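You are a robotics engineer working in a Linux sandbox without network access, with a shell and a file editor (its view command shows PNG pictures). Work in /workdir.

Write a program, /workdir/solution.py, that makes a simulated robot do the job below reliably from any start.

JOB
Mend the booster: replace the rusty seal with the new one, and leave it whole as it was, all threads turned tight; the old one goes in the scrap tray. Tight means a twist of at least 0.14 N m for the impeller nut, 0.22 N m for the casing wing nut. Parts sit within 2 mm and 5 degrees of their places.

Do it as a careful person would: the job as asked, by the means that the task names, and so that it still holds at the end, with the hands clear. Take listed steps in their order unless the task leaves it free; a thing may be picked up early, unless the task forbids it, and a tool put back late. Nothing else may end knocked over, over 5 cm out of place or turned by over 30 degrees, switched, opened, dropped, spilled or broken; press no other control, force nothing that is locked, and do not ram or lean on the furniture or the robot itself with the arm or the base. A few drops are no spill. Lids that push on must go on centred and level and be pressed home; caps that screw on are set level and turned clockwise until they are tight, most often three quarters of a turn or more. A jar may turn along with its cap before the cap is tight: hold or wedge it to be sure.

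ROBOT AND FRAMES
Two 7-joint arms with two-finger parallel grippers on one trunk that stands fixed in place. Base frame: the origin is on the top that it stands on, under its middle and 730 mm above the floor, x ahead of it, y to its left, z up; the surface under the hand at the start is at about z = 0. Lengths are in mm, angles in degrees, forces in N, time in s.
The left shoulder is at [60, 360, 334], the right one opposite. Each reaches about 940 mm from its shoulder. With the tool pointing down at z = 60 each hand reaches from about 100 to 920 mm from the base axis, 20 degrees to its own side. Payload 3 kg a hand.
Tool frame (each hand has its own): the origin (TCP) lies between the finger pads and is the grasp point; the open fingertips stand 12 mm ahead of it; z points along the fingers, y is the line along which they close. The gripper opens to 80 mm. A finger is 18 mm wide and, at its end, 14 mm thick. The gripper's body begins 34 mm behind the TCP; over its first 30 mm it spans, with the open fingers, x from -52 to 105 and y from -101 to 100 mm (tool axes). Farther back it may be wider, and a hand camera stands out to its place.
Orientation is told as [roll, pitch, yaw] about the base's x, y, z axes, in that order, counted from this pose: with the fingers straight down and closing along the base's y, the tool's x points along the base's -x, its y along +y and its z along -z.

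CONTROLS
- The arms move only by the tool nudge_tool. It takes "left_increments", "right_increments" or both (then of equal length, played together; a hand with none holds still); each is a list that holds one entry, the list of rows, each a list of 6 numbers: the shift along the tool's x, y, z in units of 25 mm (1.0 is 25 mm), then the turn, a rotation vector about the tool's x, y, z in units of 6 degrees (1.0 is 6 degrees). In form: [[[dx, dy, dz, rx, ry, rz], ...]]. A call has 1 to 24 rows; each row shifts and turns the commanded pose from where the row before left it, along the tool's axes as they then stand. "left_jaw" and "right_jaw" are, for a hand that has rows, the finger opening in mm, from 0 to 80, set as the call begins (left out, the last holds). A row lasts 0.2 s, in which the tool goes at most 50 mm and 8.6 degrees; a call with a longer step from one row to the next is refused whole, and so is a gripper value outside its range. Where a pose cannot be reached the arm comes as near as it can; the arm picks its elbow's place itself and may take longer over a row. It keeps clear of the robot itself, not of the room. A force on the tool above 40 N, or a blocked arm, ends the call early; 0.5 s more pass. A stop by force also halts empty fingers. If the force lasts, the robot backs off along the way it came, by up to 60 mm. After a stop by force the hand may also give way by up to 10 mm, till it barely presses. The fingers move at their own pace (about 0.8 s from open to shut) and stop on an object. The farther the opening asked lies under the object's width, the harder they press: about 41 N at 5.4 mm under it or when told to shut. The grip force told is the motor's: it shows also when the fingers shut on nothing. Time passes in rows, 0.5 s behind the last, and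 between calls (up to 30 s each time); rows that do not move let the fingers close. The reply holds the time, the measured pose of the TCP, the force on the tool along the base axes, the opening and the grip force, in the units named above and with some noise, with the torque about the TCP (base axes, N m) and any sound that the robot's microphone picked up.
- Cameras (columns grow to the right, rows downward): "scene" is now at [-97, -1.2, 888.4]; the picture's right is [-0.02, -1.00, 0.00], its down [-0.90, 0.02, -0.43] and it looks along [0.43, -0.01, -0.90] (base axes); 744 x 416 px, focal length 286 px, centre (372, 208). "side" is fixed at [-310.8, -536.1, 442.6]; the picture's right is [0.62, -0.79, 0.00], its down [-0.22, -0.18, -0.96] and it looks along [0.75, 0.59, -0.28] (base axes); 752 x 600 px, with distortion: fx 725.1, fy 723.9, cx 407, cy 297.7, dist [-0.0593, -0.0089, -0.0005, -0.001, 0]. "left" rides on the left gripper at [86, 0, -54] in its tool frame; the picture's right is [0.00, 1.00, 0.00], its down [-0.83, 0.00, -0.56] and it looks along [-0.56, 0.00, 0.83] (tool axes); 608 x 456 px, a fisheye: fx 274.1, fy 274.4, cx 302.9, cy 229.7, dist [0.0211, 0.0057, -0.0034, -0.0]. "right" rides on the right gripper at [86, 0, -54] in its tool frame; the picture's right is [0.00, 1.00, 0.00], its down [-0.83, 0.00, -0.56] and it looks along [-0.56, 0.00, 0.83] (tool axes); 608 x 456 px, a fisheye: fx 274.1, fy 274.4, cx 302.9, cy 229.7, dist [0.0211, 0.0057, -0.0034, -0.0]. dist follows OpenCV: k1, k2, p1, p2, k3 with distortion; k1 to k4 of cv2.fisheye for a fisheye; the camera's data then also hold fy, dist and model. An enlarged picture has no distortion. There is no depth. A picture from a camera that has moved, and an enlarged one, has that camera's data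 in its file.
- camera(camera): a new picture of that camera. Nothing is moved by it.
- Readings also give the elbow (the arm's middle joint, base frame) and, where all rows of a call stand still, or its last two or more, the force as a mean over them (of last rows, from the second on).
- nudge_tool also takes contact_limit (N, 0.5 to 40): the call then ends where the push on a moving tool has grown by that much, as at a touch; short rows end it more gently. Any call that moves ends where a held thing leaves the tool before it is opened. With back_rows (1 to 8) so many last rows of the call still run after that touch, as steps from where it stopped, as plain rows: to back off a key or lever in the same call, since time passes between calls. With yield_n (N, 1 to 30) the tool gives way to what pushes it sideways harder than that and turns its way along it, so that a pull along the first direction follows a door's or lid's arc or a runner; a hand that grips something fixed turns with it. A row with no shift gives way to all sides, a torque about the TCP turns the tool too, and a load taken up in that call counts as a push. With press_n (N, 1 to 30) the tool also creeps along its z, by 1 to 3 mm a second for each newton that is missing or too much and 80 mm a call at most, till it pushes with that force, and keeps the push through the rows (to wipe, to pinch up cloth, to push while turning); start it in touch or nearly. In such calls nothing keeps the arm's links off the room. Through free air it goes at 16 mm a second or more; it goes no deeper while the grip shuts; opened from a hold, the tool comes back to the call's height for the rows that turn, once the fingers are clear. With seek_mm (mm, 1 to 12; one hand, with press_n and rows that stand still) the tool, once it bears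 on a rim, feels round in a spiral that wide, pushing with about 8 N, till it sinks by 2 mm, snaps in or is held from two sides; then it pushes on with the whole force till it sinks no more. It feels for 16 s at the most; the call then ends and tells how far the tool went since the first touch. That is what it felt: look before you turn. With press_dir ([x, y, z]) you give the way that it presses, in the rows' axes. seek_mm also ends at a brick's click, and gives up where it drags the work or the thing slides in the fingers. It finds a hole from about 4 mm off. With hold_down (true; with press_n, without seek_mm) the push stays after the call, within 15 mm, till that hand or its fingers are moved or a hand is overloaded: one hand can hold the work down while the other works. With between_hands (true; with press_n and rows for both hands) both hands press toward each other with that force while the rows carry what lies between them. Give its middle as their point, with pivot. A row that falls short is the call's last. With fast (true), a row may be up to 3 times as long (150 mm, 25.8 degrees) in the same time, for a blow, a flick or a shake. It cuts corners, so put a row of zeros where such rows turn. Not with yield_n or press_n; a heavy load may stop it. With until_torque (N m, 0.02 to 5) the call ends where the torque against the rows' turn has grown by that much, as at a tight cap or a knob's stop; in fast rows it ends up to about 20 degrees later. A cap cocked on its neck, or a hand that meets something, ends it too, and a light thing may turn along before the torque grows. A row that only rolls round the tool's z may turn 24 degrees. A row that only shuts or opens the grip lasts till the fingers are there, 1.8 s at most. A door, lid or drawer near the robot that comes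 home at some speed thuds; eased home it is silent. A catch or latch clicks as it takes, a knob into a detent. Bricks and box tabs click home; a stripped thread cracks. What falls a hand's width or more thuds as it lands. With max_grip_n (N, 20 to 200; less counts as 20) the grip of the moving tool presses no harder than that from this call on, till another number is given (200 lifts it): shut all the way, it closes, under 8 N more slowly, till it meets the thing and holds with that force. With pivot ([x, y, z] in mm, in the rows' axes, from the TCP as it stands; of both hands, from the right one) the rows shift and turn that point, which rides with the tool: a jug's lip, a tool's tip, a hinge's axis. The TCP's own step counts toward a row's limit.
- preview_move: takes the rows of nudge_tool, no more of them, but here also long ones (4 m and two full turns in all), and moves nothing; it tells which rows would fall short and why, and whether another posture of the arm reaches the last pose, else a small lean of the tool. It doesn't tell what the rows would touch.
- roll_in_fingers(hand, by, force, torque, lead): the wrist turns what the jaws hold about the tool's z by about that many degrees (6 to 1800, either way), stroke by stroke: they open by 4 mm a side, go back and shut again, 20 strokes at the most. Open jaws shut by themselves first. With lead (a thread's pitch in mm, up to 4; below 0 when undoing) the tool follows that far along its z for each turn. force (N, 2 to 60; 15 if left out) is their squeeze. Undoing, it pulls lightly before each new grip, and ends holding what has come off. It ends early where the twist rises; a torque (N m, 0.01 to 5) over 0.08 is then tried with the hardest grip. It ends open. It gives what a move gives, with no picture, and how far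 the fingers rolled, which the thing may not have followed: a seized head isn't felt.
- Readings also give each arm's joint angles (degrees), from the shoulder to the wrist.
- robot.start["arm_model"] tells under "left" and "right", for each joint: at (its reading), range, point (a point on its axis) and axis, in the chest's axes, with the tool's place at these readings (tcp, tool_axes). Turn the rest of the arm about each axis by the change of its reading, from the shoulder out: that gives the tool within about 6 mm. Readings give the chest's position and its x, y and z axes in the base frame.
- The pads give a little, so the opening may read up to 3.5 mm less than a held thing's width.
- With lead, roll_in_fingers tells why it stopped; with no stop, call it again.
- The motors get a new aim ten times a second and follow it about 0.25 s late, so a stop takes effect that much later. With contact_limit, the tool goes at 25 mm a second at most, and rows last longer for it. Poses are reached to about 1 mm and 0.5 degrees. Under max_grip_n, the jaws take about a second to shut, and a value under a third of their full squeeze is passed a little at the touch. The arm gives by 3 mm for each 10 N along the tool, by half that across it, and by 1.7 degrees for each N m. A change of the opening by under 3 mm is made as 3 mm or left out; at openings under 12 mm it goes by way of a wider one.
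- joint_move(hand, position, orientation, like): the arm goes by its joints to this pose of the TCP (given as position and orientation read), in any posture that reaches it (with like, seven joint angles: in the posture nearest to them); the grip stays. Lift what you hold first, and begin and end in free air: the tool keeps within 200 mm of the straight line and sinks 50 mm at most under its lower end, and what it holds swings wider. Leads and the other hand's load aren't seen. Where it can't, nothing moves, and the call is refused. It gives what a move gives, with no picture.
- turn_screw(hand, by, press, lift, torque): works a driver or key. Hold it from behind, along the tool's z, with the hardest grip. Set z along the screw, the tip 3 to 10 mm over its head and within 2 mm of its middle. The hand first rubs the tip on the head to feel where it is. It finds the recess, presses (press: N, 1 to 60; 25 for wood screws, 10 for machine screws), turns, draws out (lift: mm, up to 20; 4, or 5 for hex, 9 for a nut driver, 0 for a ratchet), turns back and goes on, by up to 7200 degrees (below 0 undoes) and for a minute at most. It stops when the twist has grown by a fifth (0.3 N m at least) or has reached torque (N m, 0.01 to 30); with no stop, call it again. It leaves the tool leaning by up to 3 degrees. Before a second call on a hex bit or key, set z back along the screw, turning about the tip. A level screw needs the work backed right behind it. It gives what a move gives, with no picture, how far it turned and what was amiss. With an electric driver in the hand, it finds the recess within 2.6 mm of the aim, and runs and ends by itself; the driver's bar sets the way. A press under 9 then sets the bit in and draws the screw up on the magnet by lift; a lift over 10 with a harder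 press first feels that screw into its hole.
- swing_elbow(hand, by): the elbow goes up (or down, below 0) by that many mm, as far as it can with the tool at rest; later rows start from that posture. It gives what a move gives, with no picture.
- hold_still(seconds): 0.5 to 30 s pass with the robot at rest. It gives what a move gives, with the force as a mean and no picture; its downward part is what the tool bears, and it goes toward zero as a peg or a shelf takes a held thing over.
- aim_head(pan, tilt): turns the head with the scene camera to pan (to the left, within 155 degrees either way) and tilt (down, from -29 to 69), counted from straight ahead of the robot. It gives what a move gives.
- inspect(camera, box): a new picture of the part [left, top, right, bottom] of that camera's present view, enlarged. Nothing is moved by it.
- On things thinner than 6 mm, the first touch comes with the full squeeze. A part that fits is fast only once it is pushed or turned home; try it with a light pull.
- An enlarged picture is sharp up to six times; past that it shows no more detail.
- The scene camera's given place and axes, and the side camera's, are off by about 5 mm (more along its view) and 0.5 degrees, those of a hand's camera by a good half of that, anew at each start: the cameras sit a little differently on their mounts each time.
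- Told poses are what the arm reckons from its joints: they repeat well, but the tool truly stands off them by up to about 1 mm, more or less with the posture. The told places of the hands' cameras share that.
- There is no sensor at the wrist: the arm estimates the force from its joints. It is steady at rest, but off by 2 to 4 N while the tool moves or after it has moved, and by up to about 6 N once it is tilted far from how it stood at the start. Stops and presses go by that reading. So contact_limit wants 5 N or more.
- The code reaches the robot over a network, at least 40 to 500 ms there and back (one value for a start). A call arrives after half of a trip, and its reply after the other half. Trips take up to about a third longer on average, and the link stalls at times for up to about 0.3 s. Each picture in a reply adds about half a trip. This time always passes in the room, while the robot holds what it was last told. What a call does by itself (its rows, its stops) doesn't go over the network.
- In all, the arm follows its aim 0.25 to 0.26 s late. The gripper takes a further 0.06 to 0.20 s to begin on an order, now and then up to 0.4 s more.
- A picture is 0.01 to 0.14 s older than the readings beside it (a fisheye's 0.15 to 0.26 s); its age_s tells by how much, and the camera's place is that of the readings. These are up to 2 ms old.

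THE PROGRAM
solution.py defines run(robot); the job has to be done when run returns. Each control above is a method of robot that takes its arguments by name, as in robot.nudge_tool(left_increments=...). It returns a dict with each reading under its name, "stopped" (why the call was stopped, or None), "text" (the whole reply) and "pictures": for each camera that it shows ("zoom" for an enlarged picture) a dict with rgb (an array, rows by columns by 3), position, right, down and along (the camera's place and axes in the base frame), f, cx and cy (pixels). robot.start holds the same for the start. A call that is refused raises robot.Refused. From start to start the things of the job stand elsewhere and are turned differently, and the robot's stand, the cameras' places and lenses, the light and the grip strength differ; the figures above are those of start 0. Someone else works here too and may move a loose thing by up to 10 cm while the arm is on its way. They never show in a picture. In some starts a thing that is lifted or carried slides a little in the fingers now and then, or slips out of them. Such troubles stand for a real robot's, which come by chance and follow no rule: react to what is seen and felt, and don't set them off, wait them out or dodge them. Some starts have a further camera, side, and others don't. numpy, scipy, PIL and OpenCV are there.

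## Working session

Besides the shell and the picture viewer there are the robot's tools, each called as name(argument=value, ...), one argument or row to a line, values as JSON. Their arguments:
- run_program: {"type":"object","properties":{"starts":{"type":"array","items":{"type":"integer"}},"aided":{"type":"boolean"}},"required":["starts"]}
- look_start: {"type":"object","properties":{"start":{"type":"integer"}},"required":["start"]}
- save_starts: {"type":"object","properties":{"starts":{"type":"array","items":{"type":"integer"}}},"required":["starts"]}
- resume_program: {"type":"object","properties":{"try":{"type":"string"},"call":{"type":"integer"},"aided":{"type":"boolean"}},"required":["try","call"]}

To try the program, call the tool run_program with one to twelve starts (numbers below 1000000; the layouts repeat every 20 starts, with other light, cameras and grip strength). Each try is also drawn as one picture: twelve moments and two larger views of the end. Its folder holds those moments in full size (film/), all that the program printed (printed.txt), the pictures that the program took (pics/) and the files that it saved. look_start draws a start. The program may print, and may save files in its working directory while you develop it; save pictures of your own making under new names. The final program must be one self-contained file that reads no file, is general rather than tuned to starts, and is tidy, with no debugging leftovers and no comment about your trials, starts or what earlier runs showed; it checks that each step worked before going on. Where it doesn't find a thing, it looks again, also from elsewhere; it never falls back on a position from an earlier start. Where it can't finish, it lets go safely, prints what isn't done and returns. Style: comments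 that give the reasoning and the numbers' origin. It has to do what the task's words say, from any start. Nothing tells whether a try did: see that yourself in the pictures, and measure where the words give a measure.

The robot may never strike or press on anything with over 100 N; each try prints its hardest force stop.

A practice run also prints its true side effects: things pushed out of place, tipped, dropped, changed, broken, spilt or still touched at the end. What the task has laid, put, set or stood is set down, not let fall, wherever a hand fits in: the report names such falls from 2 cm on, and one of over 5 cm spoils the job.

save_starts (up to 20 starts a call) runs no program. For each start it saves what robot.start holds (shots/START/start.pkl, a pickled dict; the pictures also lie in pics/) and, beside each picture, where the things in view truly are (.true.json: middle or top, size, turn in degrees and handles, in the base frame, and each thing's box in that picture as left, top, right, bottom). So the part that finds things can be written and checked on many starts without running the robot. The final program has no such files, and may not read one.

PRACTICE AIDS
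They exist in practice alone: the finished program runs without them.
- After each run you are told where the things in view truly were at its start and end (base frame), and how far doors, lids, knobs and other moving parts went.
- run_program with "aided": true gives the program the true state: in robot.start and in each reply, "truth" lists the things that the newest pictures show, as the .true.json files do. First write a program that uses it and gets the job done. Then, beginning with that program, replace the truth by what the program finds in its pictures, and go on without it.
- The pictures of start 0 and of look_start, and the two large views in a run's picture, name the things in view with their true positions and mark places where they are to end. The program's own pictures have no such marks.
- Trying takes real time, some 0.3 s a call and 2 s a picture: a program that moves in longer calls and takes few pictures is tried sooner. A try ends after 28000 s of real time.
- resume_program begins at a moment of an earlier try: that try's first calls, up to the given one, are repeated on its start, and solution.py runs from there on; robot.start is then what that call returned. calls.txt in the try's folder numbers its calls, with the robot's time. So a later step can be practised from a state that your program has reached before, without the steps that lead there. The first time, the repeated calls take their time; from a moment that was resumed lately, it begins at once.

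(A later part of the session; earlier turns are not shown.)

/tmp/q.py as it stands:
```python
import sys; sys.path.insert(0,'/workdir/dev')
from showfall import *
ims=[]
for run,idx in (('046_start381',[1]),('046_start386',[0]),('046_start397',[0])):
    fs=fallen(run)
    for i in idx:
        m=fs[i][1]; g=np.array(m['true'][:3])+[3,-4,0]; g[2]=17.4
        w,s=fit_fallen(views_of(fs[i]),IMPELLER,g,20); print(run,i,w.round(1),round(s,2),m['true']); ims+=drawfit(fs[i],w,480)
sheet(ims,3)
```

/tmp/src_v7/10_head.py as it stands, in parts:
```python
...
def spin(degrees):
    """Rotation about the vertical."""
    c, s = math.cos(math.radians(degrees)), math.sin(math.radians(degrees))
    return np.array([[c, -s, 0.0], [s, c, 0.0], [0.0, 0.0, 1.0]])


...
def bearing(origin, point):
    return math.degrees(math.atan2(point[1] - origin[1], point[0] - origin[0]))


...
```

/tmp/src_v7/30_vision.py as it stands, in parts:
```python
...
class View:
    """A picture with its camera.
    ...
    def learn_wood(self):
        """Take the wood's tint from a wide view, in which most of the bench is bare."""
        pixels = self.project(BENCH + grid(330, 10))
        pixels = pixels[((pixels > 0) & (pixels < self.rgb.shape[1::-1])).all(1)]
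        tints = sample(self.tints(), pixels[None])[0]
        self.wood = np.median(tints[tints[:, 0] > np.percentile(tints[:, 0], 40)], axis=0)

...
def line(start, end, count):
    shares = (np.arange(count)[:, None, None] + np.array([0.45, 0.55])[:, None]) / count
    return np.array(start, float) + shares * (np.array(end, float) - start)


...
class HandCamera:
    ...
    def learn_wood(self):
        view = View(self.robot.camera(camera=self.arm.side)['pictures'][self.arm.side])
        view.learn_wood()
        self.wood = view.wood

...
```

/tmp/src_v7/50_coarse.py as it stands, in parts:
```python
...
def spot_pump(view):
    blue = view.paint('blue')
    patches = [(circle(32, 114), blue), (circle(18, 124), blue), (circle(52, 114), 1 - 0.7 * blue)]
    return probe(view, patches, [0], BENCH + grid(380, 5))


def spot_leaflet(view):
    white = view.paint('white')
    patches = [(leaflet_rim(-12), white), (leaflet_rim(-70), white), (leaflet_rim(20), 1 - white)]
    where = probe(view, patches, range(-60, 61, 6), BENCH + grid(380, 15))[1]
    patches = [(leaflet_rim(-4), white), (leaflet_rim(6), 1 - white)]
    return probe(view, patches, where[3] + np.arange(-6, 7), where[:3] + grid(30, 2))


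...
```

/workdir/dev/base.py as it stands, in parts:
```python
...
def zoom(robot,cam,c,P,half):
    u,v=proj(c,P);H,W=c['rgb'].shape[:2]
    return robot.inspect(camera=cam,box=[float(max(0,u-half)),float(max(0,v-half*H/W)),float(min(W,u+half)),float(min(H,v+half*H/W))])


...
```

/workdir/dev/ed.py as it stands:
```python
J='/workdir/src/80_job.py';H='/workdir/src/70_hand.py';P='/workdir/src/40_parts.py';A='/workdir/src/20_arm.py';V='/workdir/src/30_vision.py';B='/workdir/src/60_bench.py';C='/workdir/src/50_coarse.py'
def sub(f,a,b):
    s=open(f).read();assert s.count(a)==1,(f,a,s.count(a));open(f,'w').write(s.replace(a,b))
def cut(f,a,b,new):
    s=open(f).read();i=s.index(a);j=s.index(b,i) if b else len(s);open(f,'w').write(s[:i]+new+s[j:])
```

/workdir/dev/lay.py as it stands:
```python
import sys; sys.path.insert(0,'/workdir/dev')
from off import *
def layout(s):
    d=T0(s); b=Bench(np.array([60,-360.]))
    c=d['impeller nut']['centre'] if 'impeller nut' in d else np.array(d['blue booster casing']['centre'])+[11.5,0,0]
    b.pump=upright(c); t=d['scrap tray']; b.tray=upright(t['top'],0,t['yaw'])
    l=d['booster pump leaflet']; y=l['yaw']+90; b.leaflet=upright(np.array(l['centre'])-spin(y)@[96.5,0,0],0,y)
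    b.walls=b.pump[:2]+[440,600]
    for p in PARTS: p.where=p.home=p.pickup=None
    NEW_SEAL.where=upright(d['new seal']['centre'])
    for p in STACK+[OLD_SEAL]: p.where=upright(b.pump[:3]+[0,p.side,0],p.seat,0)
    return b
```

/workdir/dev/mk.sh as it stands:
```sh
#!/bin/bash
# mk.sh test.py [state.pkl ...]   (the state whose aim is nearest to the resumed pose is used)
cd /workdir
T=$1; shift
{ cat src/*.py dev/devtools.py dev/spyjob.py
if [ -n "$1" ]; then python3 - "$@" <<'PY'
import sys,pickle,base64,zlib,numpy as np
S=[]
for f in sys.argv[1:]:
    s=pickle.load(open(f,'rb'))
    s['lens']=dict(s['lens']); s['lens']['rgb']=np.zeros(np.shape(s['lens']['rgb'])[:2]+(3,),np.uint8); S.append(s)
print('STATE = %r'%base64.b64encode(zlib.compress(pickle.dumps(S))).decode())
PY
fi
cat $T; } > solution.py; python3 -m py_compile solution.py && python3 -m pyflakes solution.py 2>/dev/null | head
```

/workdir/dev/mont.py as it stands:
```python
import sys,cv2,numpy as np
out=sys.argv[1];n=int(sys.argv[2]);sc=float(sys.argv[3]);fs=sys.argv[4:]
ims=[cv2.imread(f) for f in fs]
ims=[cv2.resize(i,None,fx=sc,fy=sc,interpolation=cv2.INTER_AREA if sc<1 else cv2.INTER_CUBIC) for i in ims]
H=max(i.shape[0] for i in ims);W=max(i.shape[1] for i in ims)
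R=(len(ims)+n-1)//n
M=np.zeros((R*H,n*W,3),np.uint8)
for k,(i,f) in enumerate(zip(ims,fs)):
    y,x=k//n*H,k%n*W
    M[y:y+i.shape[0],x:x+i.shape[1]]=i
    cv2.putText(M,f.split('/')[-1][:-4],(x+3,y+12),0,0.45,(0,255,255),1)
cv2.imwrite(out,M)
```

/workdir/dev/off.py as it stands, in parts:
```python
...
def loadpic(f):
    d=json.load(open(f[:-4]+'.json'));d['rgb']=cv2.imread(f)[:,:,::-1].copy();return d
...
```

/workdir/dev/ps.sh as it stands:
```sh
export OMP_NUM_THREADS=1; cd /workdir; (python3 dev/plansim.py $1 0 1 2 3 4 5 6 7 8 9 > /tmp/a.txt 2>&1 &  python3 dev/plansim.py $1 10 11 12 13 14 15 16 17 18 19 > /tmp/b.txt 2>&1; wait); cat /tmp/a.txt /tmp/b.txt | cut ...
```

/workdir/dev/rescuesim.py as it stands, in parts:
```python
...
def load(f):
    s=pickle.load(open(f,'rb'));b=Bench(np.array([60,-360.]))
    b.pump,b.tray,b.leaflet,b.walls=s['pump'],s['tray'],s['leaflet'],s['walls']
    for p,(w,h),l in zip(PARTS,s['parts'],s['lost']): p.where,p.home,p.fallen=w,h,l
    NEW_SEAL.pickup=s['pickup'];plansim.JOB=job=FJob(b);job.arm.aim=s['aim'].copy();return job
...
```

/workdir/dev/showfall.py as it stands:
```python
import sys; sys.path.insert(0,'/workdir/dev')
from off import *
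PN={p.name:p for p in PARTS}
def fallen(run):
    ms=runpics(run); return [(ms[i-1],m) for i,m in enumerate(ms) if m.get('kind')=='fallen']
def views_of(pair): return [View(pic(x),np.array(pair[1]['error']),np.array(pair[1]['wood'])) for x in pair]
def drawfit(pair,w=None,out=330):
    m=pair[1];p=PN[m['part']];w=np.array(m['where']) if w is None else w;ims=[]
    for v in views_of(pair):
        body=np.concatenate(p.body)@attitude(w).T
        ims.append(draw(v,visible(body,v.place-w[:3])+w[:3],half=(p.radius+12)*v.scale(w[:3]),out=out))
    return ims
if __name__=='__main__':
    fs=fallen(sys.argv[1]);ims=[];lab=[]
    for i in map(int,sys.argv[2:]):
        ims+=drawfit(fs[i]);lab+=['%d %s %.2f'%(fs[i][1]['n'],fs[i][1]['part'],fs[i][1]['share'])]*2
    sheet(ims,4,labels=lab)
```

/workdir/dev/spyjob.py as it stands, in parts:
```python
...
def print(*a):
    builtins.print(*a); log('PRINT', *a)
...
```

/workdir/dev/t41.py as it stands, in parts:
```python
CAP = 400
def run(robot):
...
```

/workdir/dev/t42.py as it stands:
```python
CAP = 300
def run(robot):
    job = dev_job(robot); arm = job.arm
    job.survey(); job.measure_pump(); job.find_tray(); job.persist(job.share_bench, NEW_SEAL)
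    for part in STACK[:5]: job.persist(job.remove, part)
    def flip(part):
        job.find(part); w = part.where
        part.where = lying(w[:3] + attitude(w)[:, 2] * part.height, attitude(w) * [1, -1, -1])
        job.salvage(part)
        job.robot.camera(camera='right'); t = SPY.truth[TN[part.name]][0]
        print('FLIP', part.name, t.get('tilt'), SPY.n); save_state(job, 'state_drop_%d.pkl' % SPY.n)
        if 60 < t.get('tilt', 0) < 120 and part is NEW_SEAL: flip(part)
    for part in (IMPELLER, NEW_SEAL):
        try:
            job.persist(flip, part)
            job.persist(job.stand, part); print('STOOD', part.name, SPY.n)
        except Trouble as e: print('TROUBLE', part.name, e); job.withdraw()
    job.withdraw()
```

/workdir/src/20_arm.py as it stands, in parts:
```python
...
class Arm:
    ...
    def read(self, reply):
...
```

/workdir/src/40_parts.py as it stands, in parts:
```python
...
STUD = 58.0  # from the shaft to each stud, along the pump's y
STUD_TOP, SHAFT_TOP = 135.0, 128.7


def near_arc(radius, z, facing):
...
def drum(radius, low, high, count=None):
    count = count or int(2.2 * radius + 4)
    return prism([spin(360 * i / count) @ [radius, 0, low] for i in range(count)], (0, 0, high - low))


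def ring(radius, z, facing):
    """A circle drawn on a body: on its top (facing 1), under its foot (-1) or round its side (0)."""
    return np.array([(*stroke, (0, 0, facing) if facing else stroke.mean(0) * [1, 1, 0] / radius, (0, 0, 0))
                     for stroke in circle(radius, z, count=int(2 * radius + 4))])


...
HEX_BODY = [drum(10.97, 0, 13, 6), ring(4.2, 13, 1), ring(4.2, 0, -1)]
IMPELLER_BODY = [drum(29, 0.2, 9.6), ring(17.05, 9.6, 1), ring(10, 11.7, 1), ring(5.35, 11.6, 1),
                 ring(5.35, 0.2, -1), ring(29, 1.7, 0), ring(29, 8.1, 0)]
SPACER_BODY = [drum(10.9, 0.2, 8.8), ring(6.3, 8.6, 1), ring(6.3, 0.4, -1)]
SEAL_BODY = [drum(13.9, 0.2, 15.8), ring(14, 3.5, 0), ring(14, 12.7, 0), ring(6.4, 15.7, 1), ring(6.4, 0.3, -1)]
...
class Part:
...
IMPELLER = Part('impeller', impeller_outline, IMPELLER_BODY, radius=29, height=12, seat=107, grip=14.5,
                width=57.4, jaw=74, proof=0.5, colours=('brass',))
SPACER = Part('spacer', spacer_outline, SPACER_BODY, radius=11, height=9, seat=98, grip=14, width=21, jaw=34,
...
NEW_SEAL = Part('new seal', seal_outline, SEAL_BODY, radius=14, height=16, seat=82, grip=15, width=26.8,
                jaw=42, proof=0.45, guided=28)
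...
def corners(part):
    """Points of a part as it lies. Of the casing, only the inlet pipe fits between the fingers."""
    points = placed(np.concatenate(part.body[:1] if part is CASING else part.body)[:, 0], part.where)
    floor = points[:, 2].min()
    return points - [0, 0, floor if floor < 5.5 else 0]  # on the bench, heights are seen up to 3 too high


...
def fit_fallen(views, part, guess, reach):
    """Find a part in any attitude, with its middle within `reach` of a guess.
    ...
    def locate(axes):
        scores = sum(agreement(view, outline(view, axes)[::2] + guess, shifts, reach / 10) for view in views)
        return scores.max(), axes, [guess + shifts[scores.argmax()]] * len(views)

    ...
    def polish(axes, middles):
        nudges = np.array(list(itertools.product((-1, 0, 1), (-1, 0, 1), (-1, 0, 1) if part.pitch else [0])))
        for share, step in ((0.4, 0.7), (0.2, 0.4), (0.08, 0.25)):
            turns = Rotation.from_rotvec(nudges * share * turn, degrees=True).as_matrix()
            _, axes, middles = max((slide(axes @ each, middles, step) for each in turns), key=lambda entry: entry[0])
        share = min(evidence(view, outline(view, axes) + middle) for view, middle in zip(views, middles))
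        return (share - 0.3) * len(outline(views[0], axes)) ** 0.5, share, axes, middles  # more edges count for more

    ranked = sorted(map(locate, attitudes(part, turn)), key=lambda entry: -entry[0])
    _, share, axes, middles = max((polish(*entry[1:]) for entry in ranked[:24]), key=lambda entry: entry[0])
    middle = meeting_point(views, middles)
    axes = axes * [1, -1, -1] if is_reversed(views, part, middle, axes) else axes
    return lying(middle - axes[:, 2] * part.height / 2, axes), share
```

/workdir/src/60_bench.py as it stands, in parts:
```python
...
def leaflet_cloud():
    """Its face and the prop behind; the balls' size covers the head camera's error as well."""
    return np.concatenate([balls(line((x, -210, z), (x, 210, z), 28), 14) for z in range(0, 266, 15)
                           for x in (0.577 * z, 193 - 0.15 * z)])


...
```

View /tmp/m1.png

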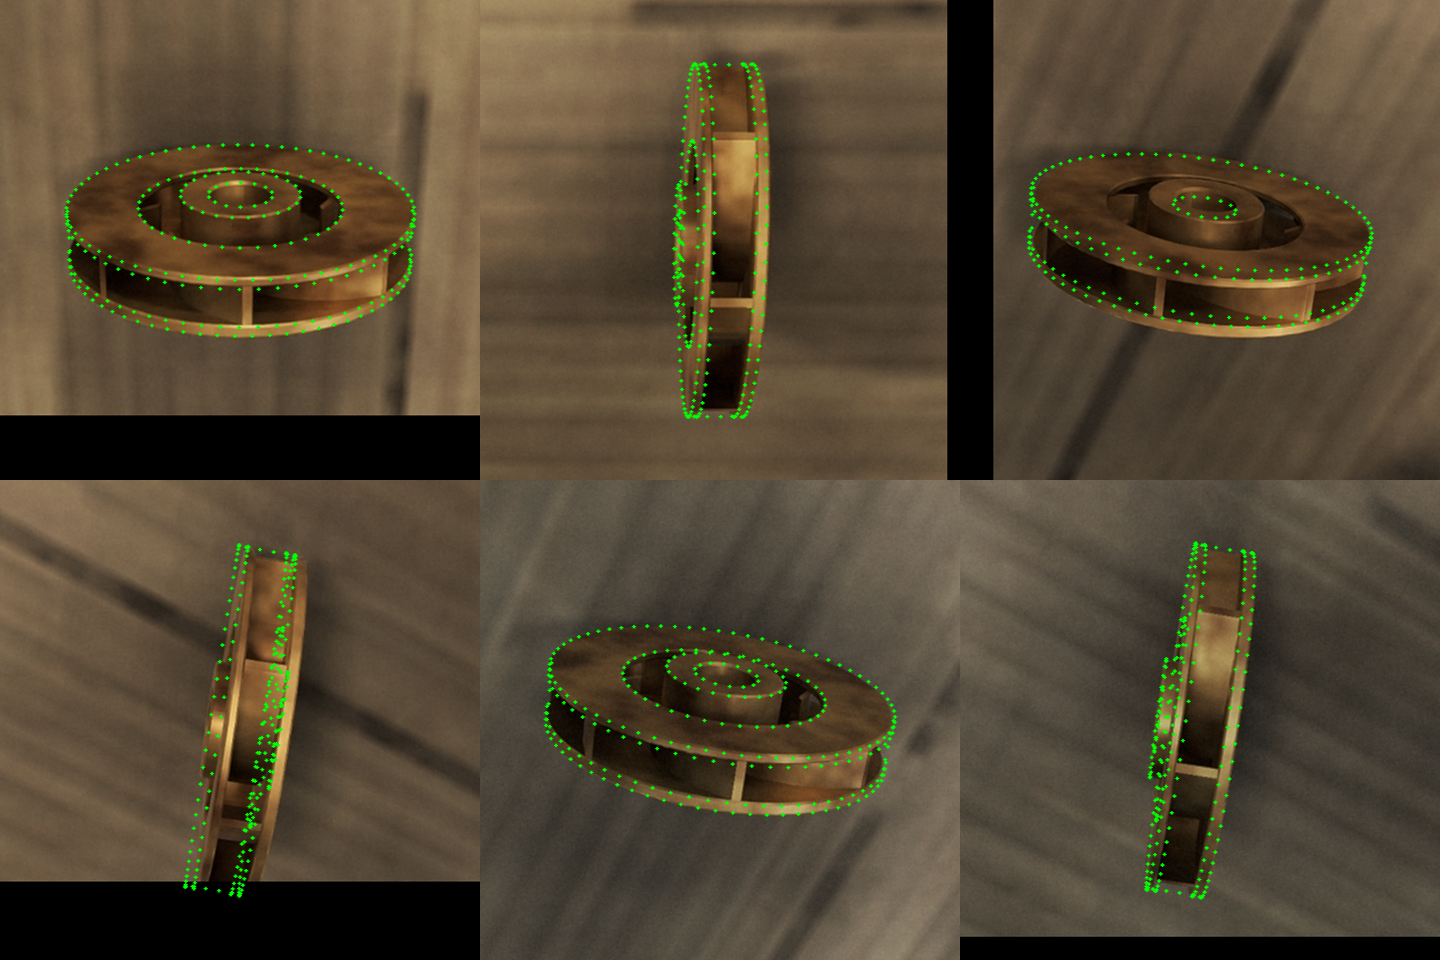

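```bash
cd /workdir && python3 - <<'E'
import sys; sys.path.insert(0,'dev')
from ed import *
cut(P,"IMPELLER_BODY = ","SPACER_BODY","""RIMS = np.array([edge for edge in drum(29, 0.2, 9.6) if edge[3, 2]])  # between them the impeller is open
IMPELLER_BODY = [RIMS, ring(29, 1.7, 0), ring(29, 8.1, 0), ring(17.05, 9.6, 1), ring(10, 11.7, 1),
                 ring(5.35, 11.6, 1), ring(5.35, 0.2, -1)]
""")
sub(P,"proof=0.5, colours=('brass',)","proof=0.45, colours=('brass',)")
E
python3 /tmp/q.py
python3 - <<'E'
s=open('/workdir/dev/t42.py').read()
s=s.replace("if 60 < t.get('tilt', 0) < 120 and part is NEW_SEAL: flip(part)","if 60 < t.get('tilt', 0) < 120: flip(part)").replace("CAP = 300","CAP = 400")
open('/workdir/dev/t42.py','w').write(s)
E
dev/mk.sh dev/t42.py; bash dev/ps.sh 0 2>&1 | cut -c1-120 | grep -ci "trouble\|error"
```

```text
046_start381 1 [ 371.5 -436.7   28.5   -0.7   89.7   -1.1] 0.53 [371.0, -443.0, -12.0, 90.0, 90.0, 0.0]
046_start386 0 [ 540.3 -320.6   25.4   -7.1  -79.6  -34.1] 0.38 [542.0, -318.0, -5.0, 110.0, 90.0, 0.0]
046_start397 0 [ 582.6 -374.4   26.1   -1.5  -84.1  -31.2] 0.4 [582.0, -371.0, -3.0, 110.0, 90.0, 0.0]
0
```

run_program(
  starts=[383,399,386,397],
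  aided=true,
)

```text
start 383: the program ran to its end; ended at 1094 s after 687 calls; force stops 0; side effects: none; picture: runs/049_start383/film.png
truly, at the start (base frame, mm): new seal middle [279.0, 171.0, 8.0], turned 50.0 degrees; blue booster casing middle [243.0, -10.0, 116.0], turned -90.0 degrees; impeller nut middle [255.0, -10.0, 125.0], turned -90.0 degrees; casing wing nut middle [255.0, 48.0, 137.0], turned -90.0 degrees; casing wing nut middle [255.0, -68.0, 137.0], turned -90.0 degrees; scrap tray top [235.0, -210.0, 4.0], turned -90.0 degrees; booster pump leaflet middle [495.0, 82.0, 133.0], turned -110.0 degrees
truly, at the end (base frame, mm): new seal middle [224.0, 114.0, 8.0], turned 36.0 degrees; white seal spacer middle [255.0, -10.0, 103.0], turned -90.0 degrees; closed pump impeller middle [472.0, -419.0, 6.0], turned -6.0 degrees; blue booster casing middle [414.0, -265.0, 34.0], turned -30.0 degrees; impeller nut middle [390.0, -361.0, 7.0], turned -100.0 degrees; casing wing nut middle [390.0, -420.0, 10.0], turned -178.0 degrees; casing wing nut middle [495.0, -346.0, 10.0], turned -40.0 degrees; rusty seal middle [255.0, -10.0, 90.0], turned -90.0 degrees; scrap tray top [235.0, -210.0, 4.0], turned -90.0 degrees; booster pump leaflet middle [495.0, 82.0, 133.0], turned -110.0 degrees
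Trying again: the right wing nut slipped out of the fingers.
Trying again: the impeller slipped out of the fingers.
salvage impeller tilt 180 lean 0 (-55, 24) 366
FLIP impeller 0 401
STOOD impeller 415
salvage new seal tilt 180 lean -45 (35, -45) 428
FLIP new seal 90 470
salvage new seal tilt 88 lean -30 (35,) 492
FLIP new seal 180 533
salvage new seal tilt 178 lean 35 (-55, 24) 567
salvage new seal tilt 91 lean 24 (-55,) 637
STOOD new seal 686

start 399: the program ran to its end; ended at 1141 s after 777 calls; force stops 0; side effects: none; picture: runs/049_start399/film.png
truly, at the start (base frame, mm): new seal middle [406.0, 152.0, 8.0], turned -45.0 degrees; blue booster casing middle [293.0, 40.0, 116.0], turned -90.0 degrees; casing wing nut middle [305.0, 98.0, 137.0], turned -90.0 degrees; casing wing nut middle [305.0, -18.0, 137.0], turned -90.0 degrees; scrap tray top [339.0, -108.0, 4.0], turned 69.0 degrees; booster pump leaflet middle [563.0, 102.0, 133.0], turned -96.0 degrees
truly, at the end (base frame, mm): new seal middle [568.0, -369.0, 8.0], turned -106.0 degrees; white seal spacer middle [305.0, 40.0, 103.0], turned -90.0 degrees; closed pump impeller middle [466.0, -391.0, 6.0], turned 113.0 degrees; blue booster casing middle [415.0, -265.0, 34.0], turned -30.0 degrees; impeller nut middle [541.0, -254.0, 7.0], turned -99.0 degrees; casing wing nut middle [510.0, -330.0, 10.0], turned -109.0 degrees; casing wing nut middle [390.0, -361.0, 10.0], turned -140.0 degrees; rusty seal middle [305.0, 40.0, 90.0], turned -90.0 degrees; scrap tray top [339.0, -108.0, 4.0], turned 69.0 degrees; cream cooling fan middle [425.0, -585.0, 10.0], turned -90.0 degrees; yellow pole coil middle [314.0, -564.0, 20.0], turned 0.0 degrees
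salvage impeller tilt 180 lean -45 (35, -45) 301
Trying again: the impeller slipped out of the fingers.
salvage impeller tilt 90 lean 35 (-45,) 348
Trying again: the arm was stopped on its way (stopped in row 4 (right hand): the held thing left the tool; the commanded pose is now the measured one).
Trying again: the impeller slipped out of the fingers.
salvage impeller tilt 20 lean 0 (12,) 399
FLIP impeller 180 433
salvage impeller tilt 179 lean -15 (35, -45) 450
salvage impeller tilt 179 lean 35 (-55, 24) 503
salvage impeller tilt 91 lean 35 (-45,) 624
STOOD impeller 702
salvage new seal tilt 180 lean -15 (35, -45) 715
FLIP new seal 0 762
STOOD new seal 776

start 386: the program ran to its end; ended at 991 s after 534 calls; force stops 0; side effects: none; picture: runs/049_start386/film.png
truly, at the start (base frame, mm): new seal middle [276.0, 75.0, 8.0], turned 51.0 degrees; blue booster casing middle [293.0, -60.0, 116.0], turned -90.0 degrees; impeller nut middle [305.0, -60.0, 125.0], turned -90.0 degrees; casing wing nut middle [305.0, -2.0, 137.0], turned -90.0 degrees; casing wing nut middle [305.0, -118.0, 137.0], turned -90.0 degrees; scrap tray top [188.0, -80.0, 4.0], turned 82.0 degrees; booster pump leaflet middle [596.0, 4.0, 133.0], turned -90.0 degrees
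truly, at the end (base frame, mm): new seal middle [361.0, 62.0, 8.0], turned 64.0 degrees; white seal spacer middle [305.0, -60.0, 103.0], turned -90.0 degrees; closed pump impeller middle [606.0, -353.0, 6.0], turned -81.0 degrees; blue booster casing middle [413.0, -265.0, 34.0], turned -30.0 degrees; impeller nut middle [465.0, -374.0, 7.0], turned -69.0 degrees; casing wing nut middle [451.0, 15.0, 10.0], turned 152.0 degrees; casing wing nut middle [389.0, -420.0, 10.0], turned -154.0 degrees; rusty seal middle [305.0, -60.0, 90.0], turned -90.0 degrees; scrap tray top [188.0, -80.0, 4.0], turned 82.0 degrees; booster pump leaflet middle [596.0, 4.0, 133.0], turned -90.0 degrees; scrap tray middle [188.0, -80.0, 13.0], turned 82.0 degrees
salvage impeller tilt 180 lean 35 (-55, 24) 274
FLIP impeller 0 292
STOOD impeller 319
salvage new seal tilt 180 lean 35 (-55, 24) 328
FLIP new seal 90 367
salvage new seal tilt 89 lean 12 (-63,) 382
FLIP new seal 180 417
salvage new seal tilt 178 lean -45 (35, -45) 433
salvage new seal tilt 91 lean -45 (35,) 482
STOOD new seal 533

start 397: the program ran to its end; ended at 1122 s after 624 calls; force stops 0; side effects: none; picture: runs/049_start397/film.png
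truly, at the start (base frame, mm): new seal middle [423.0, -110.0, 8.0], turned -15.0 degrees; closed pump impeller middle [305.0, -10.0, 113.0], turned -90.0 degrees; blue booster casing middle [293.0, -10.0, 116.0], turned -90.0 degrees; impeller nut middle [305.0, -10.0, 125.0], turned -90.0 degrees; casing wing nut middle [305.0, 48.0, 137.0], turned -90.0 degrees; casing wing nut middle [305.0, -68.0, 137.0], turned -90.0 degrees; scrap tray top [316.0, -159.0, 4.0], turned -130.0 degrees; booster pump leaflet middle [595.0, 47.0, 133.0], turned -82.0 degrees; scrap tray middle [316.0, -159.0, 13.0], turned -130.0 degrees
truly, at the end (base frame, mm): new seal middle [450.0, -406.0, 8.0], turned -18.0 degrees; white seal spacer middle [305.0, -10.0, 103.0], turned -90.0 degrees; closed pump impeller middle [581.0, -342.0, 6.0], turned -139.0 degrees; blue booster casing middle [415.0, -280.0, 34.0], turned -30.0 degrees; impeller nut middle [405.0, -376.0, 7.0], turned -80.0 degrees; casing wing nut middle [180.0, -60.0, 10.0], turned -155.0 degrees; casing wing nut middle [494.0, -360.0, 10.0], turned -43.0 degrees; rusty seal middle [305.0, -10.0, 90.0], turned -90.0 degrees; scrap tray top [316.0, -159.0, 4.0], turned -130.0 degrees; cream cooling fan middle [425.0, -635.0, 10.0], turned -90.0 degrees; yellow pole coil middle [314.0, -614.0, 20.0], turned 0.0 degrees; red pole coil middle [246.0, -614.0, 20.0], turned -5.0 degrees; scrap tray middle [316.0, -159.0, 13.0], turned -130.0 degrees; yellow pole coil middle [314.0, -676.0, 20.0], turned 5.0 degrees
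salvage impeller tilt 180 lean 24 (-55, 24) 287
FLIP impeller 0 320
STOOD impeller 348
salvage new seal tilt 180 lean -30 (35, -45) 365
FLIP new seal 90 413
salvage new seal tilt 90 lean 12 (-63,) 426
FLIP new seal 180 466
salvage new seal tilt 174 lean -30 (35, -45) 492
salvage new seal tilt 91 lean -30 (35,) 548
Trying again: the arm was stopped on its way (out of reach).
STOOD new seal 623
```

```bash
cd /workdir && python3 dev/fstat.py '049_*' | grep impeller | cut -c1-200; cat > /tmp/q.py <<'E'
import sys; sys.path.insert(0,'/workdir/dev')
import off
from showfall import *
from multiprocessing import Pool
if len(sys.argv)>1: IMPELLER.body=eval(sys.argv[1])
S=[]
for run in sorted(glob.glob('/workdir/runs/04[69]_*')):
    run=os.path.basename(run)
    for i,f in enumerate(fallen(run)):
        m=f[1]
        if m['part']=='impeller' and m['true'] and gap(m['true'],m['guess'])<16 and m['true'][4]>10: S.append((run,i,f))
def one(k):
    run,i,f=S[k];m=f[1];g=np.array(m['guess'][:3]); g[2]=max(g[2],17.4)
    w,s=fit_fallen(views_of(f),IMPELLER,g,20); return '%s/%d %.2f t%d/%d h%d'%(run[:3]+run[-3:],i,s,np.hypot(*w[4:]),m['true'][4],bearing((0,0),w[4:]))
print(' | '.join(Pool(2).map(one,range(len(S)))))
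E
python3 /tmp/q.py; python3 - <<'E'
import sys; sys.path.insert(0,'/workdir/dev')
from ed import *
sub(P,"""    _, share, axes, middles = max((polish(*entry[1:]) for entry in ranked[:24]), key=lambda entry: entry[0])
""","""    likely = ranked[:24] + [locate(axes * OVER) for _, axes, _ in ranked[:8]]  # at a glance both ends look alike
    _, share, axes, middles = max((polish(*entry[1:]) for entry in likely), key=lambda entry: entry[0])
""")
sub(P,"axes = axes * [1, -1, -1] if is_reversed","axes = axes * OVER if is_reversed")
sub(P,"STUD_TOP, SHAFT_TOP = 135.0, 128.7\n","STUD_TOP, SHAFT_TOP = 135.0, 128.7\nOVER = np.array([1, -1, -1])  # turns a part's axes upside down\n")
E
python3 /tmp/q.py;  python3 /tmp/q.py "[drum(29,.2,9.6)]+IMPELLER_BODY[3:]"; python3 /tmp/q.py "[drum(29,.2,9.6)]+IMPELLER_BODY[1:]"
```

```text
383 2 impeller 0.88 tilt 2/0 err [1. 1. 1.] g [ 8. -1. 11.]
386 1 impeller 0.88 tilt 2/0 err [ 0. -1.  2.] g [-11.  -4.  11.]
397 1 impeller 0.88 tilt 0/0 err [-0.  0.  1.] g [ 8. -6. 11.]
399 0 impeller 0.69 tilt 90/90 err [ 0. -1.  2.] g [ -1. -16. -12.]
399 2 impeller 0.86 tilt 179/180 err [0. 0. 2.] g [ 4.  0. 11.]
399 4 impeller 0.50 tilt 90/90 err [ 1. -0.  1.] g [ -0.   0. -12.]
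399 5 impeller 0.89 tilt 0/0 err [-0.  0.  2.] g [-0.  1. 11.]
impeller 4 [(0.87, '399', 3), (0.46, '399', 1), (0.16, '397', 0), (0.05, '386', 0)]
046381/0 0.54 t90/90 h0 | 046397/0 0.61 t90/90 h19 | 049399/2 0.87 t179/180 h34 | 049399/4 0.50 t90/90 h-60
046381/0 0.54 t90/90 h0 | 046397/0 0.61 t90/90 h19 | 049399/2 0.87 t179/180 h34 | 049399/4 0.60 t89/90 h-60
046381/0 0.54 t86/90 h-177 | 046397/0 0.52 t89/90 h-158 | 049399/2 0.85 t179/180 h34 | 049399/4 0.57 t89/90 h-59
046381/0 0.46 t90/90 h1 | 046397/0 0.55 t90/90 h19 | 049399/2 0.83 t178/180 h-71 | 049399/4 0.59 t89/90 h-60
```

```bash
cd /workdir && python3 dev/mont.py /tmp/m1.png 4 0.45 runs/045_start403/film/*.png; python3 -c "
import cv2;print(cv2.imread('/workdir/runs/045_start403/film/00_0s.png').shape)"
```

```text
(400, 640, 3)
```

```bash
cd /workdir && python3 - <<'E'
import cv2,glob,numpy as np
fs=sorted(glob.glob('runs/045_start403/film/*.png'));ims=[cv2.imread(f) for f in fs]
out=[cv2.resize(np.clip(cv2.absdiff(ims[i],ims[0]).astype(int)*3+ims[i]//4,0,255).astype(np.uint8),None,fx=.6,fy=.6,interpolation=cv2.INTER_AREA) for i in range(12)]
cv2.imwrite('/tmp/m1.png',np.vstack([np.hstack(out[i:i+4]) for i in (0,4,8)]))
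E
```

```text
(no output)
```

View /tmp/m1.png

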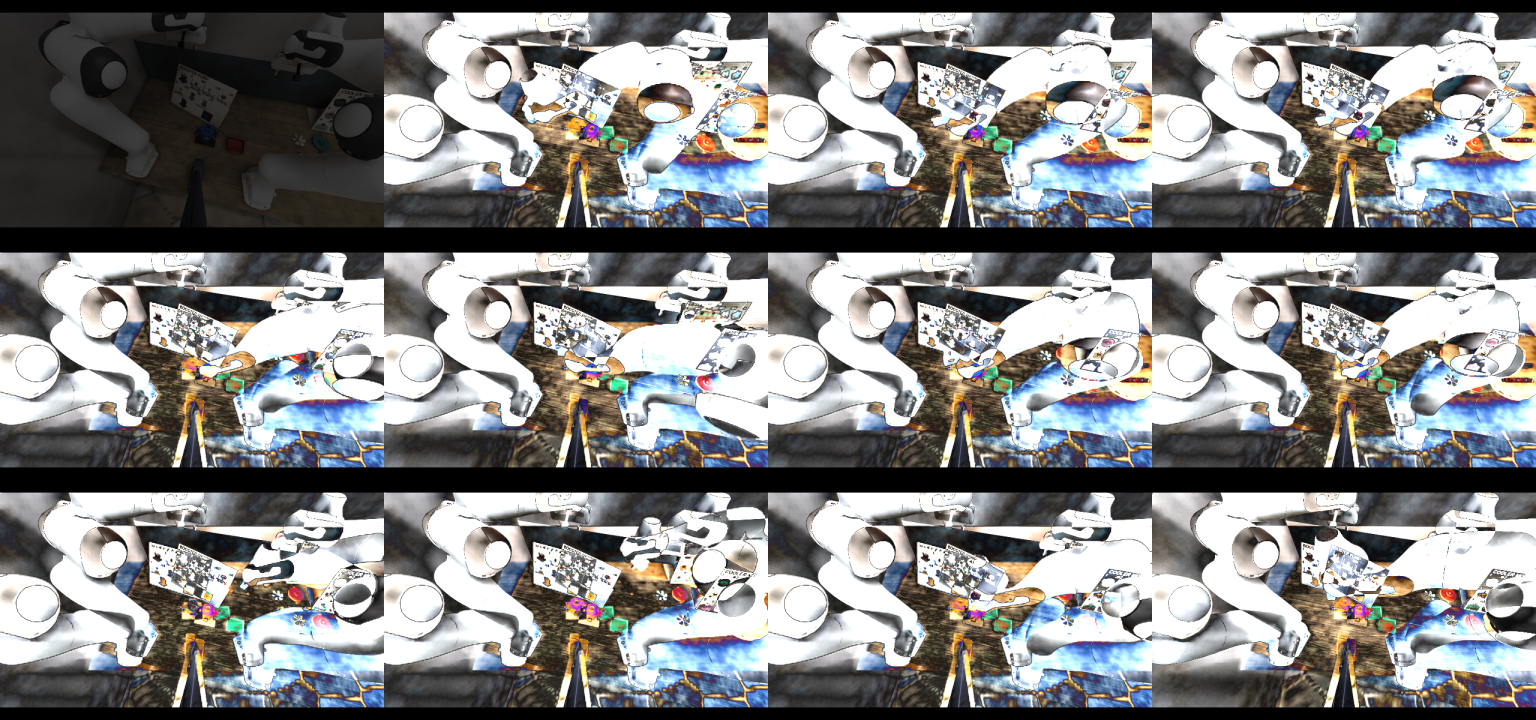

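```bash
cd /workdir && python3 - <<'E'
import cv2,glob,numpy as np
fs=sorted(glob.glob('runs/045_start403/film/*.png'));ims=[cv2.imread(f,0).astype(np.float32) for f in fs]
crop=lambda i:i[105:165,250:300].copy()
w=cv2.createHanningWindow((50,60),cv2.CV_32F)
for f,i in zip(fs,ims): print(f[-12:],np.round(cv2.phaseCorrelate(crop(ims[4]),crop(i),w)[0],2))
import json
for f in sorted(glob.glob('runs/045_start403/pics/*zoom.json')):
    d=json.load(open(f)); print(f[-13:-10],np.round(d['position']).astype(int).tolist(),end=' ')
E
```

```text
lm/00_0s.png [ 10.56 -10.56]
m/01_39s.png [-0.08  0.9 ]
m/02_79s.png [-0.03 -0.06]
/03_138s.png [ 0.   -0.11]
/04_192s.png [0. 0.]
/05_313s.png [-0.04 -0.05]
/06_436s.png [ 0.   -0.03]
/07_635s.png [ 0.05 -0.04]
/08_751s.png [-1.22 -0.41]
/09_926s.png [-1.23 -0.45]
10_1081s.png [-1.23 -0.43]
11_1270s.png [-1.31 -0.34]
009 [255, -90, 315] 011 [257, -95, 234] 014 [172, -11, 233] 018 [342, -10, 233] 020 [257, -41, 246] 023 [212, -110, 270] 025 [302, -111, 270] 030 [244, -193, 270] 036 [324, 249, 270] 051 [433, -494, 270] 057 [255, -38, 234] 133 [537, -418, 270] 138 [254, -153, 232] 197 [462, -328, 270] 204 [170, -10, 236] 230 [432, -433, 270] 236 [256, -95, 218] 292 [615, -312, 270] 299 [255, -94, 216] 328 [388, -239, 270] 334 [256, -95, 216] 360 [255, -95, 214] 372 [244, -194, 225] 391 [246, -194, 270] 392 [246, -194, 270] 397 [322, 245, 270] 404 [315, 95, 120] 413 [255, -94, 214] 427 [256, -95, 216] 433 [387, -238, 270] 440 [329, -249, 118] 449 [255, -96, 213] 460 [255, -95, 216] 465 [615, -313, 269] 475 [474, -324, 119] 485 [254, -97, 212] 496 [256, -95, 216] 502 [433, -433, 271] 511 [334, -426, 121] 524 [288, 68, 211] 582 [254, -96, 219] 590 [463, -330, 271] 596 [377, -329, 168] 606 [168, -10, 260] 616 [169, -10, 237] 624 [536, -421, 270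] 632 [559, -401, 119] 641 [298, 9, 213] 719 [255, -153, 234] 726 [434, -494, 271] 733 [304, -420, 121] 743 [285, 128, 213] 803 [255, -37, 233] 809 [254, -154, 234] 824 [254, -153, 232] 829 [254, -37, 233] 844 [255, -38, 233] 
```

```bash
cd /workdir && cat > /tmp/q.py <<'E'
import sys; sys.path.insert(0,'/workdir/dev')
from off import *
T={400:(305,40,537,45,-99),401:(305,-10,581,29,-96),402:(305,40,586,-82,-85),403:(255,-10,495,82,-110),404:(305,40,545,5,-95),405:(255,90,527,169,-82),406:(305,-60,596,4,-90),407:(205,90,483,-28,-93),408:(305,40,584,97,-83),409:(255,40,546,-22,-89),410:(255,-10,494,-47,-83),411:(305,40,503,-89,-92)}
for s,t in T.items():
    f=sorted(glob.glob(f'runs/045_start{s}/pics/*scene.png'))[-1]
    v=View(loadpic(f));v.learn_wood();p=spot_pump(v)[1];l=spot_leaflet(v)[1]
    mid=l[:3]+spin(l[3])@[76.5,0,133]
    print(s,'pump err',p[:2]-t[:2],'leaflet err raw',(mid[:2]-t[2:4]).round(),'corrected',(mid[:2]-t[2:4]-p[:2]+t[:2]).round(),'yaw',l[3]-t[4]-90)
E
python3 /tmp/q.py; awk '$2>635 && $2<752' runs/045_start403/calls.txt | awk '{printf "%s:%s:%s ",$1,int($2),substr($4,1,3)}'
```

```text
400 pump err [-10.  -5.] leaflet err raw [-28.  -5.] corrected [-18.   0.] yaw 0.0
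401 pump err [-10.  -5.] leaflet err raw [-29.  -4.] corrected [-19.   1.] yaw 1.0
402 pump err [ 0. 10.] leaflet err raw [-15.   3.] corrected [-15.  -7.] yaw 0.0
403 pump err [0. 5.] leaflet err raw [-16.  14.] corrected [-16.   9.] yaw 0.0
404 pump err [0. 5.] leaflet err raw [-21.   5.] corrected [-21.  -0.] yaw 1.0
405 pump err [ 0. 10.] leaflet err raw [-14.   1.] corrected [-14.  -9.] yaw 0.0
406 pump err [  5. -10.] leaflet err raw [-12.  -5.] corrected [-17.   5.] yaw 1.0
407 pump err [-5.  5.] leaflet err raw [-25.   3.] corrected [-20.  -2.] yaw 1.0
408 pump err [20.  5.] leaflet err raw [ 8. -2.] corrected [-12.  -7.] yaw 0.0
409 pump err [0. 0.] leaflet err raw [-22.  -7.] corrected [-22.  -7.] yaw 1.0
410 pump err [0. 5.] leaflet err raw [-17.   0.] corrected [-17.  -5.] yaw 0.0
411 pump err [10. 15.] leaflet err raw [-11.  13.] corrected [-21.  -2.] yaw 1.0
371:635:nud 372:636:nud 373:641:nud 374:643:nud 375:644:nud 376:644:pre 377:645:nud 378:647:nud 379:647:ins 380:647:pre 381:648:nud 382:648:pre 383:650:nud 384:651:swi 385:651:ins 386:651:pre 387:651:pre 388:653:nud 389:654:nud 390:656:nud 391:657:nud 392:657:ins 393:659:nud 394:660:nud 395:661:nud 396:663:nud 397:664:nud 398:664:pre 399:666:nud 400:667:nud 401:667:ins 402:668:nud 403:674:nud 404:676:nud 405:678:nud 406:679:nud 407:680:nud 408:681:pre 409:682:nud 410:683:nud 411:683:ins 412:683:pre 413:684:nud 414:685:pre 415:688:nud 416:688:ins 417:688:pre 418:688:pre 419:693:nud 420:694:nud 421:695:swi 422:697:nud 423:698:swi 424:699:nud 425:700:swi 426:700:ins 427:702:nud 428:704:nud 429:705:nud 430:706:swi 431:708:nud 432:708:pre 433:712:nud 434:713:nud 435:713:ins 436:714:nud 437:715:nud 438:716:nud 439:722:nud 440:723:nud 441:724:nud 442:725:nud 443:725:pre 444:726:nud 445:728:nud 446:728:ins 447:728:pre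 448:729:nud 449:729:pre 450:732:nud 451:733:swi 452:733:ins 453:733:pre 454:733:pre 455:736:nud 456:737:swi 457:738:nud 458:739:swi 459:741:nud 460:742:nud 461:742:ins 462:744:nud 463:745:nud 464:746:nud 465:747:nud 466:749:nud 467:750:nud 468:751:swi 469:751:pre 
```

```bash
cd /workdir && python3 - <<'E'
import sys; sys.path.insert(0,'/workdir/dev')
from ed import *
sub(B,'''"""Its face and the prop behind; the balls' size covers the head camera's error as well."""''','''"""Its face and the prop behind, oversize for the head camera's error: 5 in depth, 10 sideways."""''')
sub(B,"line((x, -210, z), (x, 210, z), 28)","line((x, -221, z), (x, 221, z), 30)")
E
cat dev/ps.sh; bash dev/ps.sh 0 2>&1 | cut -c1-160; bash dev/ps.sh 1 2>&1 | cut -c1-160 | grep -i "troub\|err\|fail"; tail -22 dev/plansim.py
```

```text
export OMP_NUM_THREADS=1; cd /workdir; (python3 dev/plansim.py $1 0 1 2 3 4 5 6 7 8 9 > /tmp/a.txt 2>&1 &  python3 dev/plansim.py $1 10 11 12 13 14 15 16 17 18 19 > /tmp/b.txt 2>&1; wait); cat /tmp/a.txt /tmp/b.txt | cut -c1-230
0 prev 81 top 290 5s 480,-405 390,-405 405,-255 510,-345 180,-45 420,-360 | new seal lean24 c7 | repark c19
1 prev 72 top 227 5s 375,-435 510,-360 420,-285 405,-390 180,-60 540,-300 | tray lean 12 | new seal lean0 c7
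2 prev 88 top 227 3s 180,0 450,-375 390,-285 210,-60 405,-105 390,-165
3 prev 72 top 290 6s 600,-300 390,-420 420,-255 450,-375 510,-330 390,-360 | tray lean 20
4 prev 195 top 227 9s 465,-420 165,15 405,-300 390,-405 195,-60 375,-135 | new seal lean35 c7 | repark c13
5 prev 89 top 227 3s 525,-135 525,-195 420,-255 405,-45 435,-120 360,-150
6 prev 72 top 227 6s 585,-300 540,-360 405,-255 390,-390 450,-375 510,-315
7 prev 886 top 215 33s FAIL there is no room on the bench for the parts
8 prev 72 top 227 3s 390,-360 540,-210 420,-255 450,-75 210,-75 435,-120
9 prev 72 top 227 4s 525,-360 390,-45 405,-330 150,-45 375,-135 360,-210 | new seal lean0 c7
10 prev 72 top 233 6s 270,165 330,195 390,-375 360,-480 525,-390 360,-210 | tray lean 12
11 prev 72 top 227 6s 315,210 405,210 405,-405 195,150 165,75 345,-195
12 prev 121 top 230 5s 315,255 135,30 405,-330 135,-45 135,210 330,-180
13 prev 72 top 227 6s 240,180 330,195 390,-420 390,150 135,90 375,-225 | new seal lean0 c10
14 prev 72 top 227 2s 540,-210 420,-15 420,-255 495,-165 435,-120 360,-150 | new seal lean0 c6
15 prev 88 top 290 4s 435,-390 180,-60 420,-255 495,-345 540,-285 390,-360
16 prev 72 top 227 2s 480,-165 360,-75 420,-255 420,-120 330,-180 375,-135 | new seal lean0 c7
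17 prev 72 top 227 4s 180,-60 495,-360 420,-270 405,-375 540,-285 465,-165
18 prev 88 top 290 3s 555,-330 390,-120 375,-300 330,-180 480,-360 375,-180 | tray lean 20
19 prev 72 top 233 3s 510,-330 390,-360 420,-255 540,-255 210,-75 525,-195 | new seal lean0 c9
        job.hover(b.tray); job.share_bench(NEW_SEAL)
        out.append(' '.join('%d,%d'%tuple(p.home[:2]) for p in STACK))
        for part in STACK:
            job.reserve(part); job.travel(pose(job.bench.seat(part),180,job.work_yaw(part)),jaw=part.jaw)
            job.arm.aim[3]=job.arm.middle_yaw(job.bench.seat(part))+90 if part.pitch else job.arm.aim[3]
            carry(job,part,part.home); part.where=upright(part.home,0,part.home[3]+(rng.uniform(-29,29) if rng is not None and part.side else 0))
        part=OLD_SEAL; job.travel(pose(job.bench.seat(part),170,90),jaw=35); job.held=part; part.where=None; job.arm.opening=27; job.hold=np.array([0,0,20,0,0.])
        job.hover(b.tray); t=job.choose_tray_pose(part,b.cloud())
        if t is None: raise Trouble('tray')
        if t[4]: out.append('tray lean %d'%t[4])
        carry(job,part,t); part.where=upright(t,4); job.hover(b.tray)
        if SIDE:
            for part in (NEW_SEAL,HEX_NUT):
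                part.fallen=True; old=part.home; part.home=None
                out.append(part.name[:9]+':'+','.join('%d'%len(list(itertools.islice(job.homes(part,l),3))) for l in (-55,-45,-30,30,15)))
                part.fallen=False; part.home=old
        for part in [NEW_SEAL]+STACK[::-1]: fetch(job,part,out)
    except Trouble as e: out.append('FAIL %s'%e)
    print(s,'prev',job.arm.n,'top',int(job.arm.top),'%.0fs'%(time.time()-t0),' | '.join(out),flush=True)
if __name__=='__main__':
    seed=int(sys.argv[1])
    for s in map(int,sys.argv[2:]): sim(s,np.random.default_rng(seed*100+s) if seed else None)
```

```bash
cd /workdir && cat dev/lay.py; python3 - <<'E'
import json,glob,numpy as np
for s in range(20):
    T={}
    for f in glob.glob(f'/workdir/shots/{s}/pics/*.true.json'):
        d=json.load(open(f)); d=d if isinstance(d,list) else d.get('things',d)
        for t in d: T[t['name']]=t
    c=lambda n:np.array(T[n].get('centre',T[n].get('top',[0,0,0]))[:2])
    p=c('blue booster casing')+[11.5,0]
    if s==0: print([(n,(c(n)-p).round().tolist()) for n in T])
    print(s,p.round(),'seal',(c('new seal')-p).round(),'r%d'%np.linalg.norm(c('new seal')-p),'tray',(c('scrap tray')-p).round(),T['scrap tray']['yaw'],[(n[:6],(c(n)-p).round().tolist(),T[n]['yaw']) for n in T if 'leaf' in n])
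E
python3 dev/mont.py /tmp/m1.png 1 1.8 runs/045_start407/pics/005_scene.png
```

```text
import sys; sys.path.insert(0,'/workdir/dev')
from off import *
def layout(s):
    d=T0(s); b=Bench(np.array([60,-360.]))
    c=d['impeller nut']['centre'] if 'impeller nut' in d else np.array(d['blue booster casing']['centre'])+[11.5,0,0]
    b.pump=upright(c); t=d['scrap tray']; b.tray=upright(t['top'],0,t['yaw'])
    l=d['booster pump leaflet']; y=l['yaw']+90; b.leaflet=upright(np.array(l['centre'])-spin(y)@[96.5,0,0],0,y)
    b.walls=b.pump[:2]+[440,600]
    for p in PARTS: p.where=p.home=p.pickup=None
    NEW_SEAL.where=upright(d['new seal']['centre'])
    for p in STACK+[OLD_SEAL]: p.where=upright(b.pump[:3]+[0,p.side,0],p.seat,0)
    return b
[('new seal', [24.0, 106.0]), ('blue booster casing', [-12.0, 0.0]), ('casing wing nut', [-0.0, -58.0]), ('scrap tray', [-24.0, -145.0]), ('booster pump leaflet', [232.0, 5.0])]
0 [306.  40.] seal [ 24. 106.] r108 tray [ -24. -145.] 35.0 [('booste', [232.0, 5.0], -99.0)]
1 [304. -10.] seal [  76. -123.] r144 tray [ -20. -200.] -90.0 [('booste', [276.0, 39.0], -96.0)]
2 [304.  40.] seal [-136.  166.] r214 tray [ -20. -200.] -90.0 [('booste', [282.0, -122.0], -85.0)]
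3 [254. -10.] seal [ 24. 181.] r182 tray [ -20. -200.] -90.0 [('booste', [240.0, 92.0], -110.0)]
4 [304.  40.] seal [-162.  225.] r276 tray [ -20. -200.] -90.0 [('booste', [240.0, -35.0], -95.0)]
5 [254.  90.] seal [-72. 110.] r131 tray [  48. -145.] 18.0 [('booste', [272.0, 79.0], -82.0)]
6 [304. -60.] seal [-28. 135.] r137 tray [-116.  -20.] 82.0 [('booste', [292.0, 64.0], -90.0)]
7 [206.  90.] seal [-90. 122.] r151 tray [   2. -145.] -126.0 [('booste', [278.0, -118.0], -93.0)]
8 [304.  40.] seal [-158.  -50.] r166 tray [  22. -143.] 70.0 [('booste', [280.0, 57.0], -83.0)]
9 [256.  40.] seal [ -2. 130.] r130 tray [  -2. -142.] 93.0 [('booste', [290.0, -62.0], -89.0)]
10 [254. -10.] seal [-130.  129.] r182 tray [   4. -150.] -36.0 [('booste', [240.0, -36.0], -83.0)]
11 [304.  40.] seal [-166.  -44.] r172 tray [ -48. -125.] -173.0 [('booste', [198.0, -129.0], -92.0)]
12 [256.  90.] seal [-150.   38.] r155 tray [ -18. -141.] 12.0 [('booste', [210.0, -94.0], -84.0)]
13 [254. -10.] seal [-14. 128.] r128 tray [  24. -149.] 53.0 [('booste', [274.0, -100.0], -91.0)]
14 [304.  90.] seal [124.  85.] r149 tray [  20. -156.] -126.0 [('booste', [292.0, 78.0], -97.0)]
15 [304.  40.] seal [-222.   22.] r223 tray [ -34. -139.] -144.0 [('booste', [184.0, 30.0], -92.0)]
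16 [306. 140.] seal [  8. 142.] r142 tray [ -32. -138.] -11.0 [('booste', [246.0, 16.0], -75.0)]
17 [304. -10.] seal [ 118. -100.] r155 tray [  12. -149.] -130.0 [('booste', [290.0, 57.0], -82.0)]
18 [254. -10.] seal [-152.   65.] r164 tray [ -20. -200.] -90.0 [('booste', [284.0, -17.0], -82.0)]
19 [306.  40.] seal [100. 112.] r150 tray [  34. -148.] 69.0 [('booste', [258.0, 62.0], -96.0)]
```

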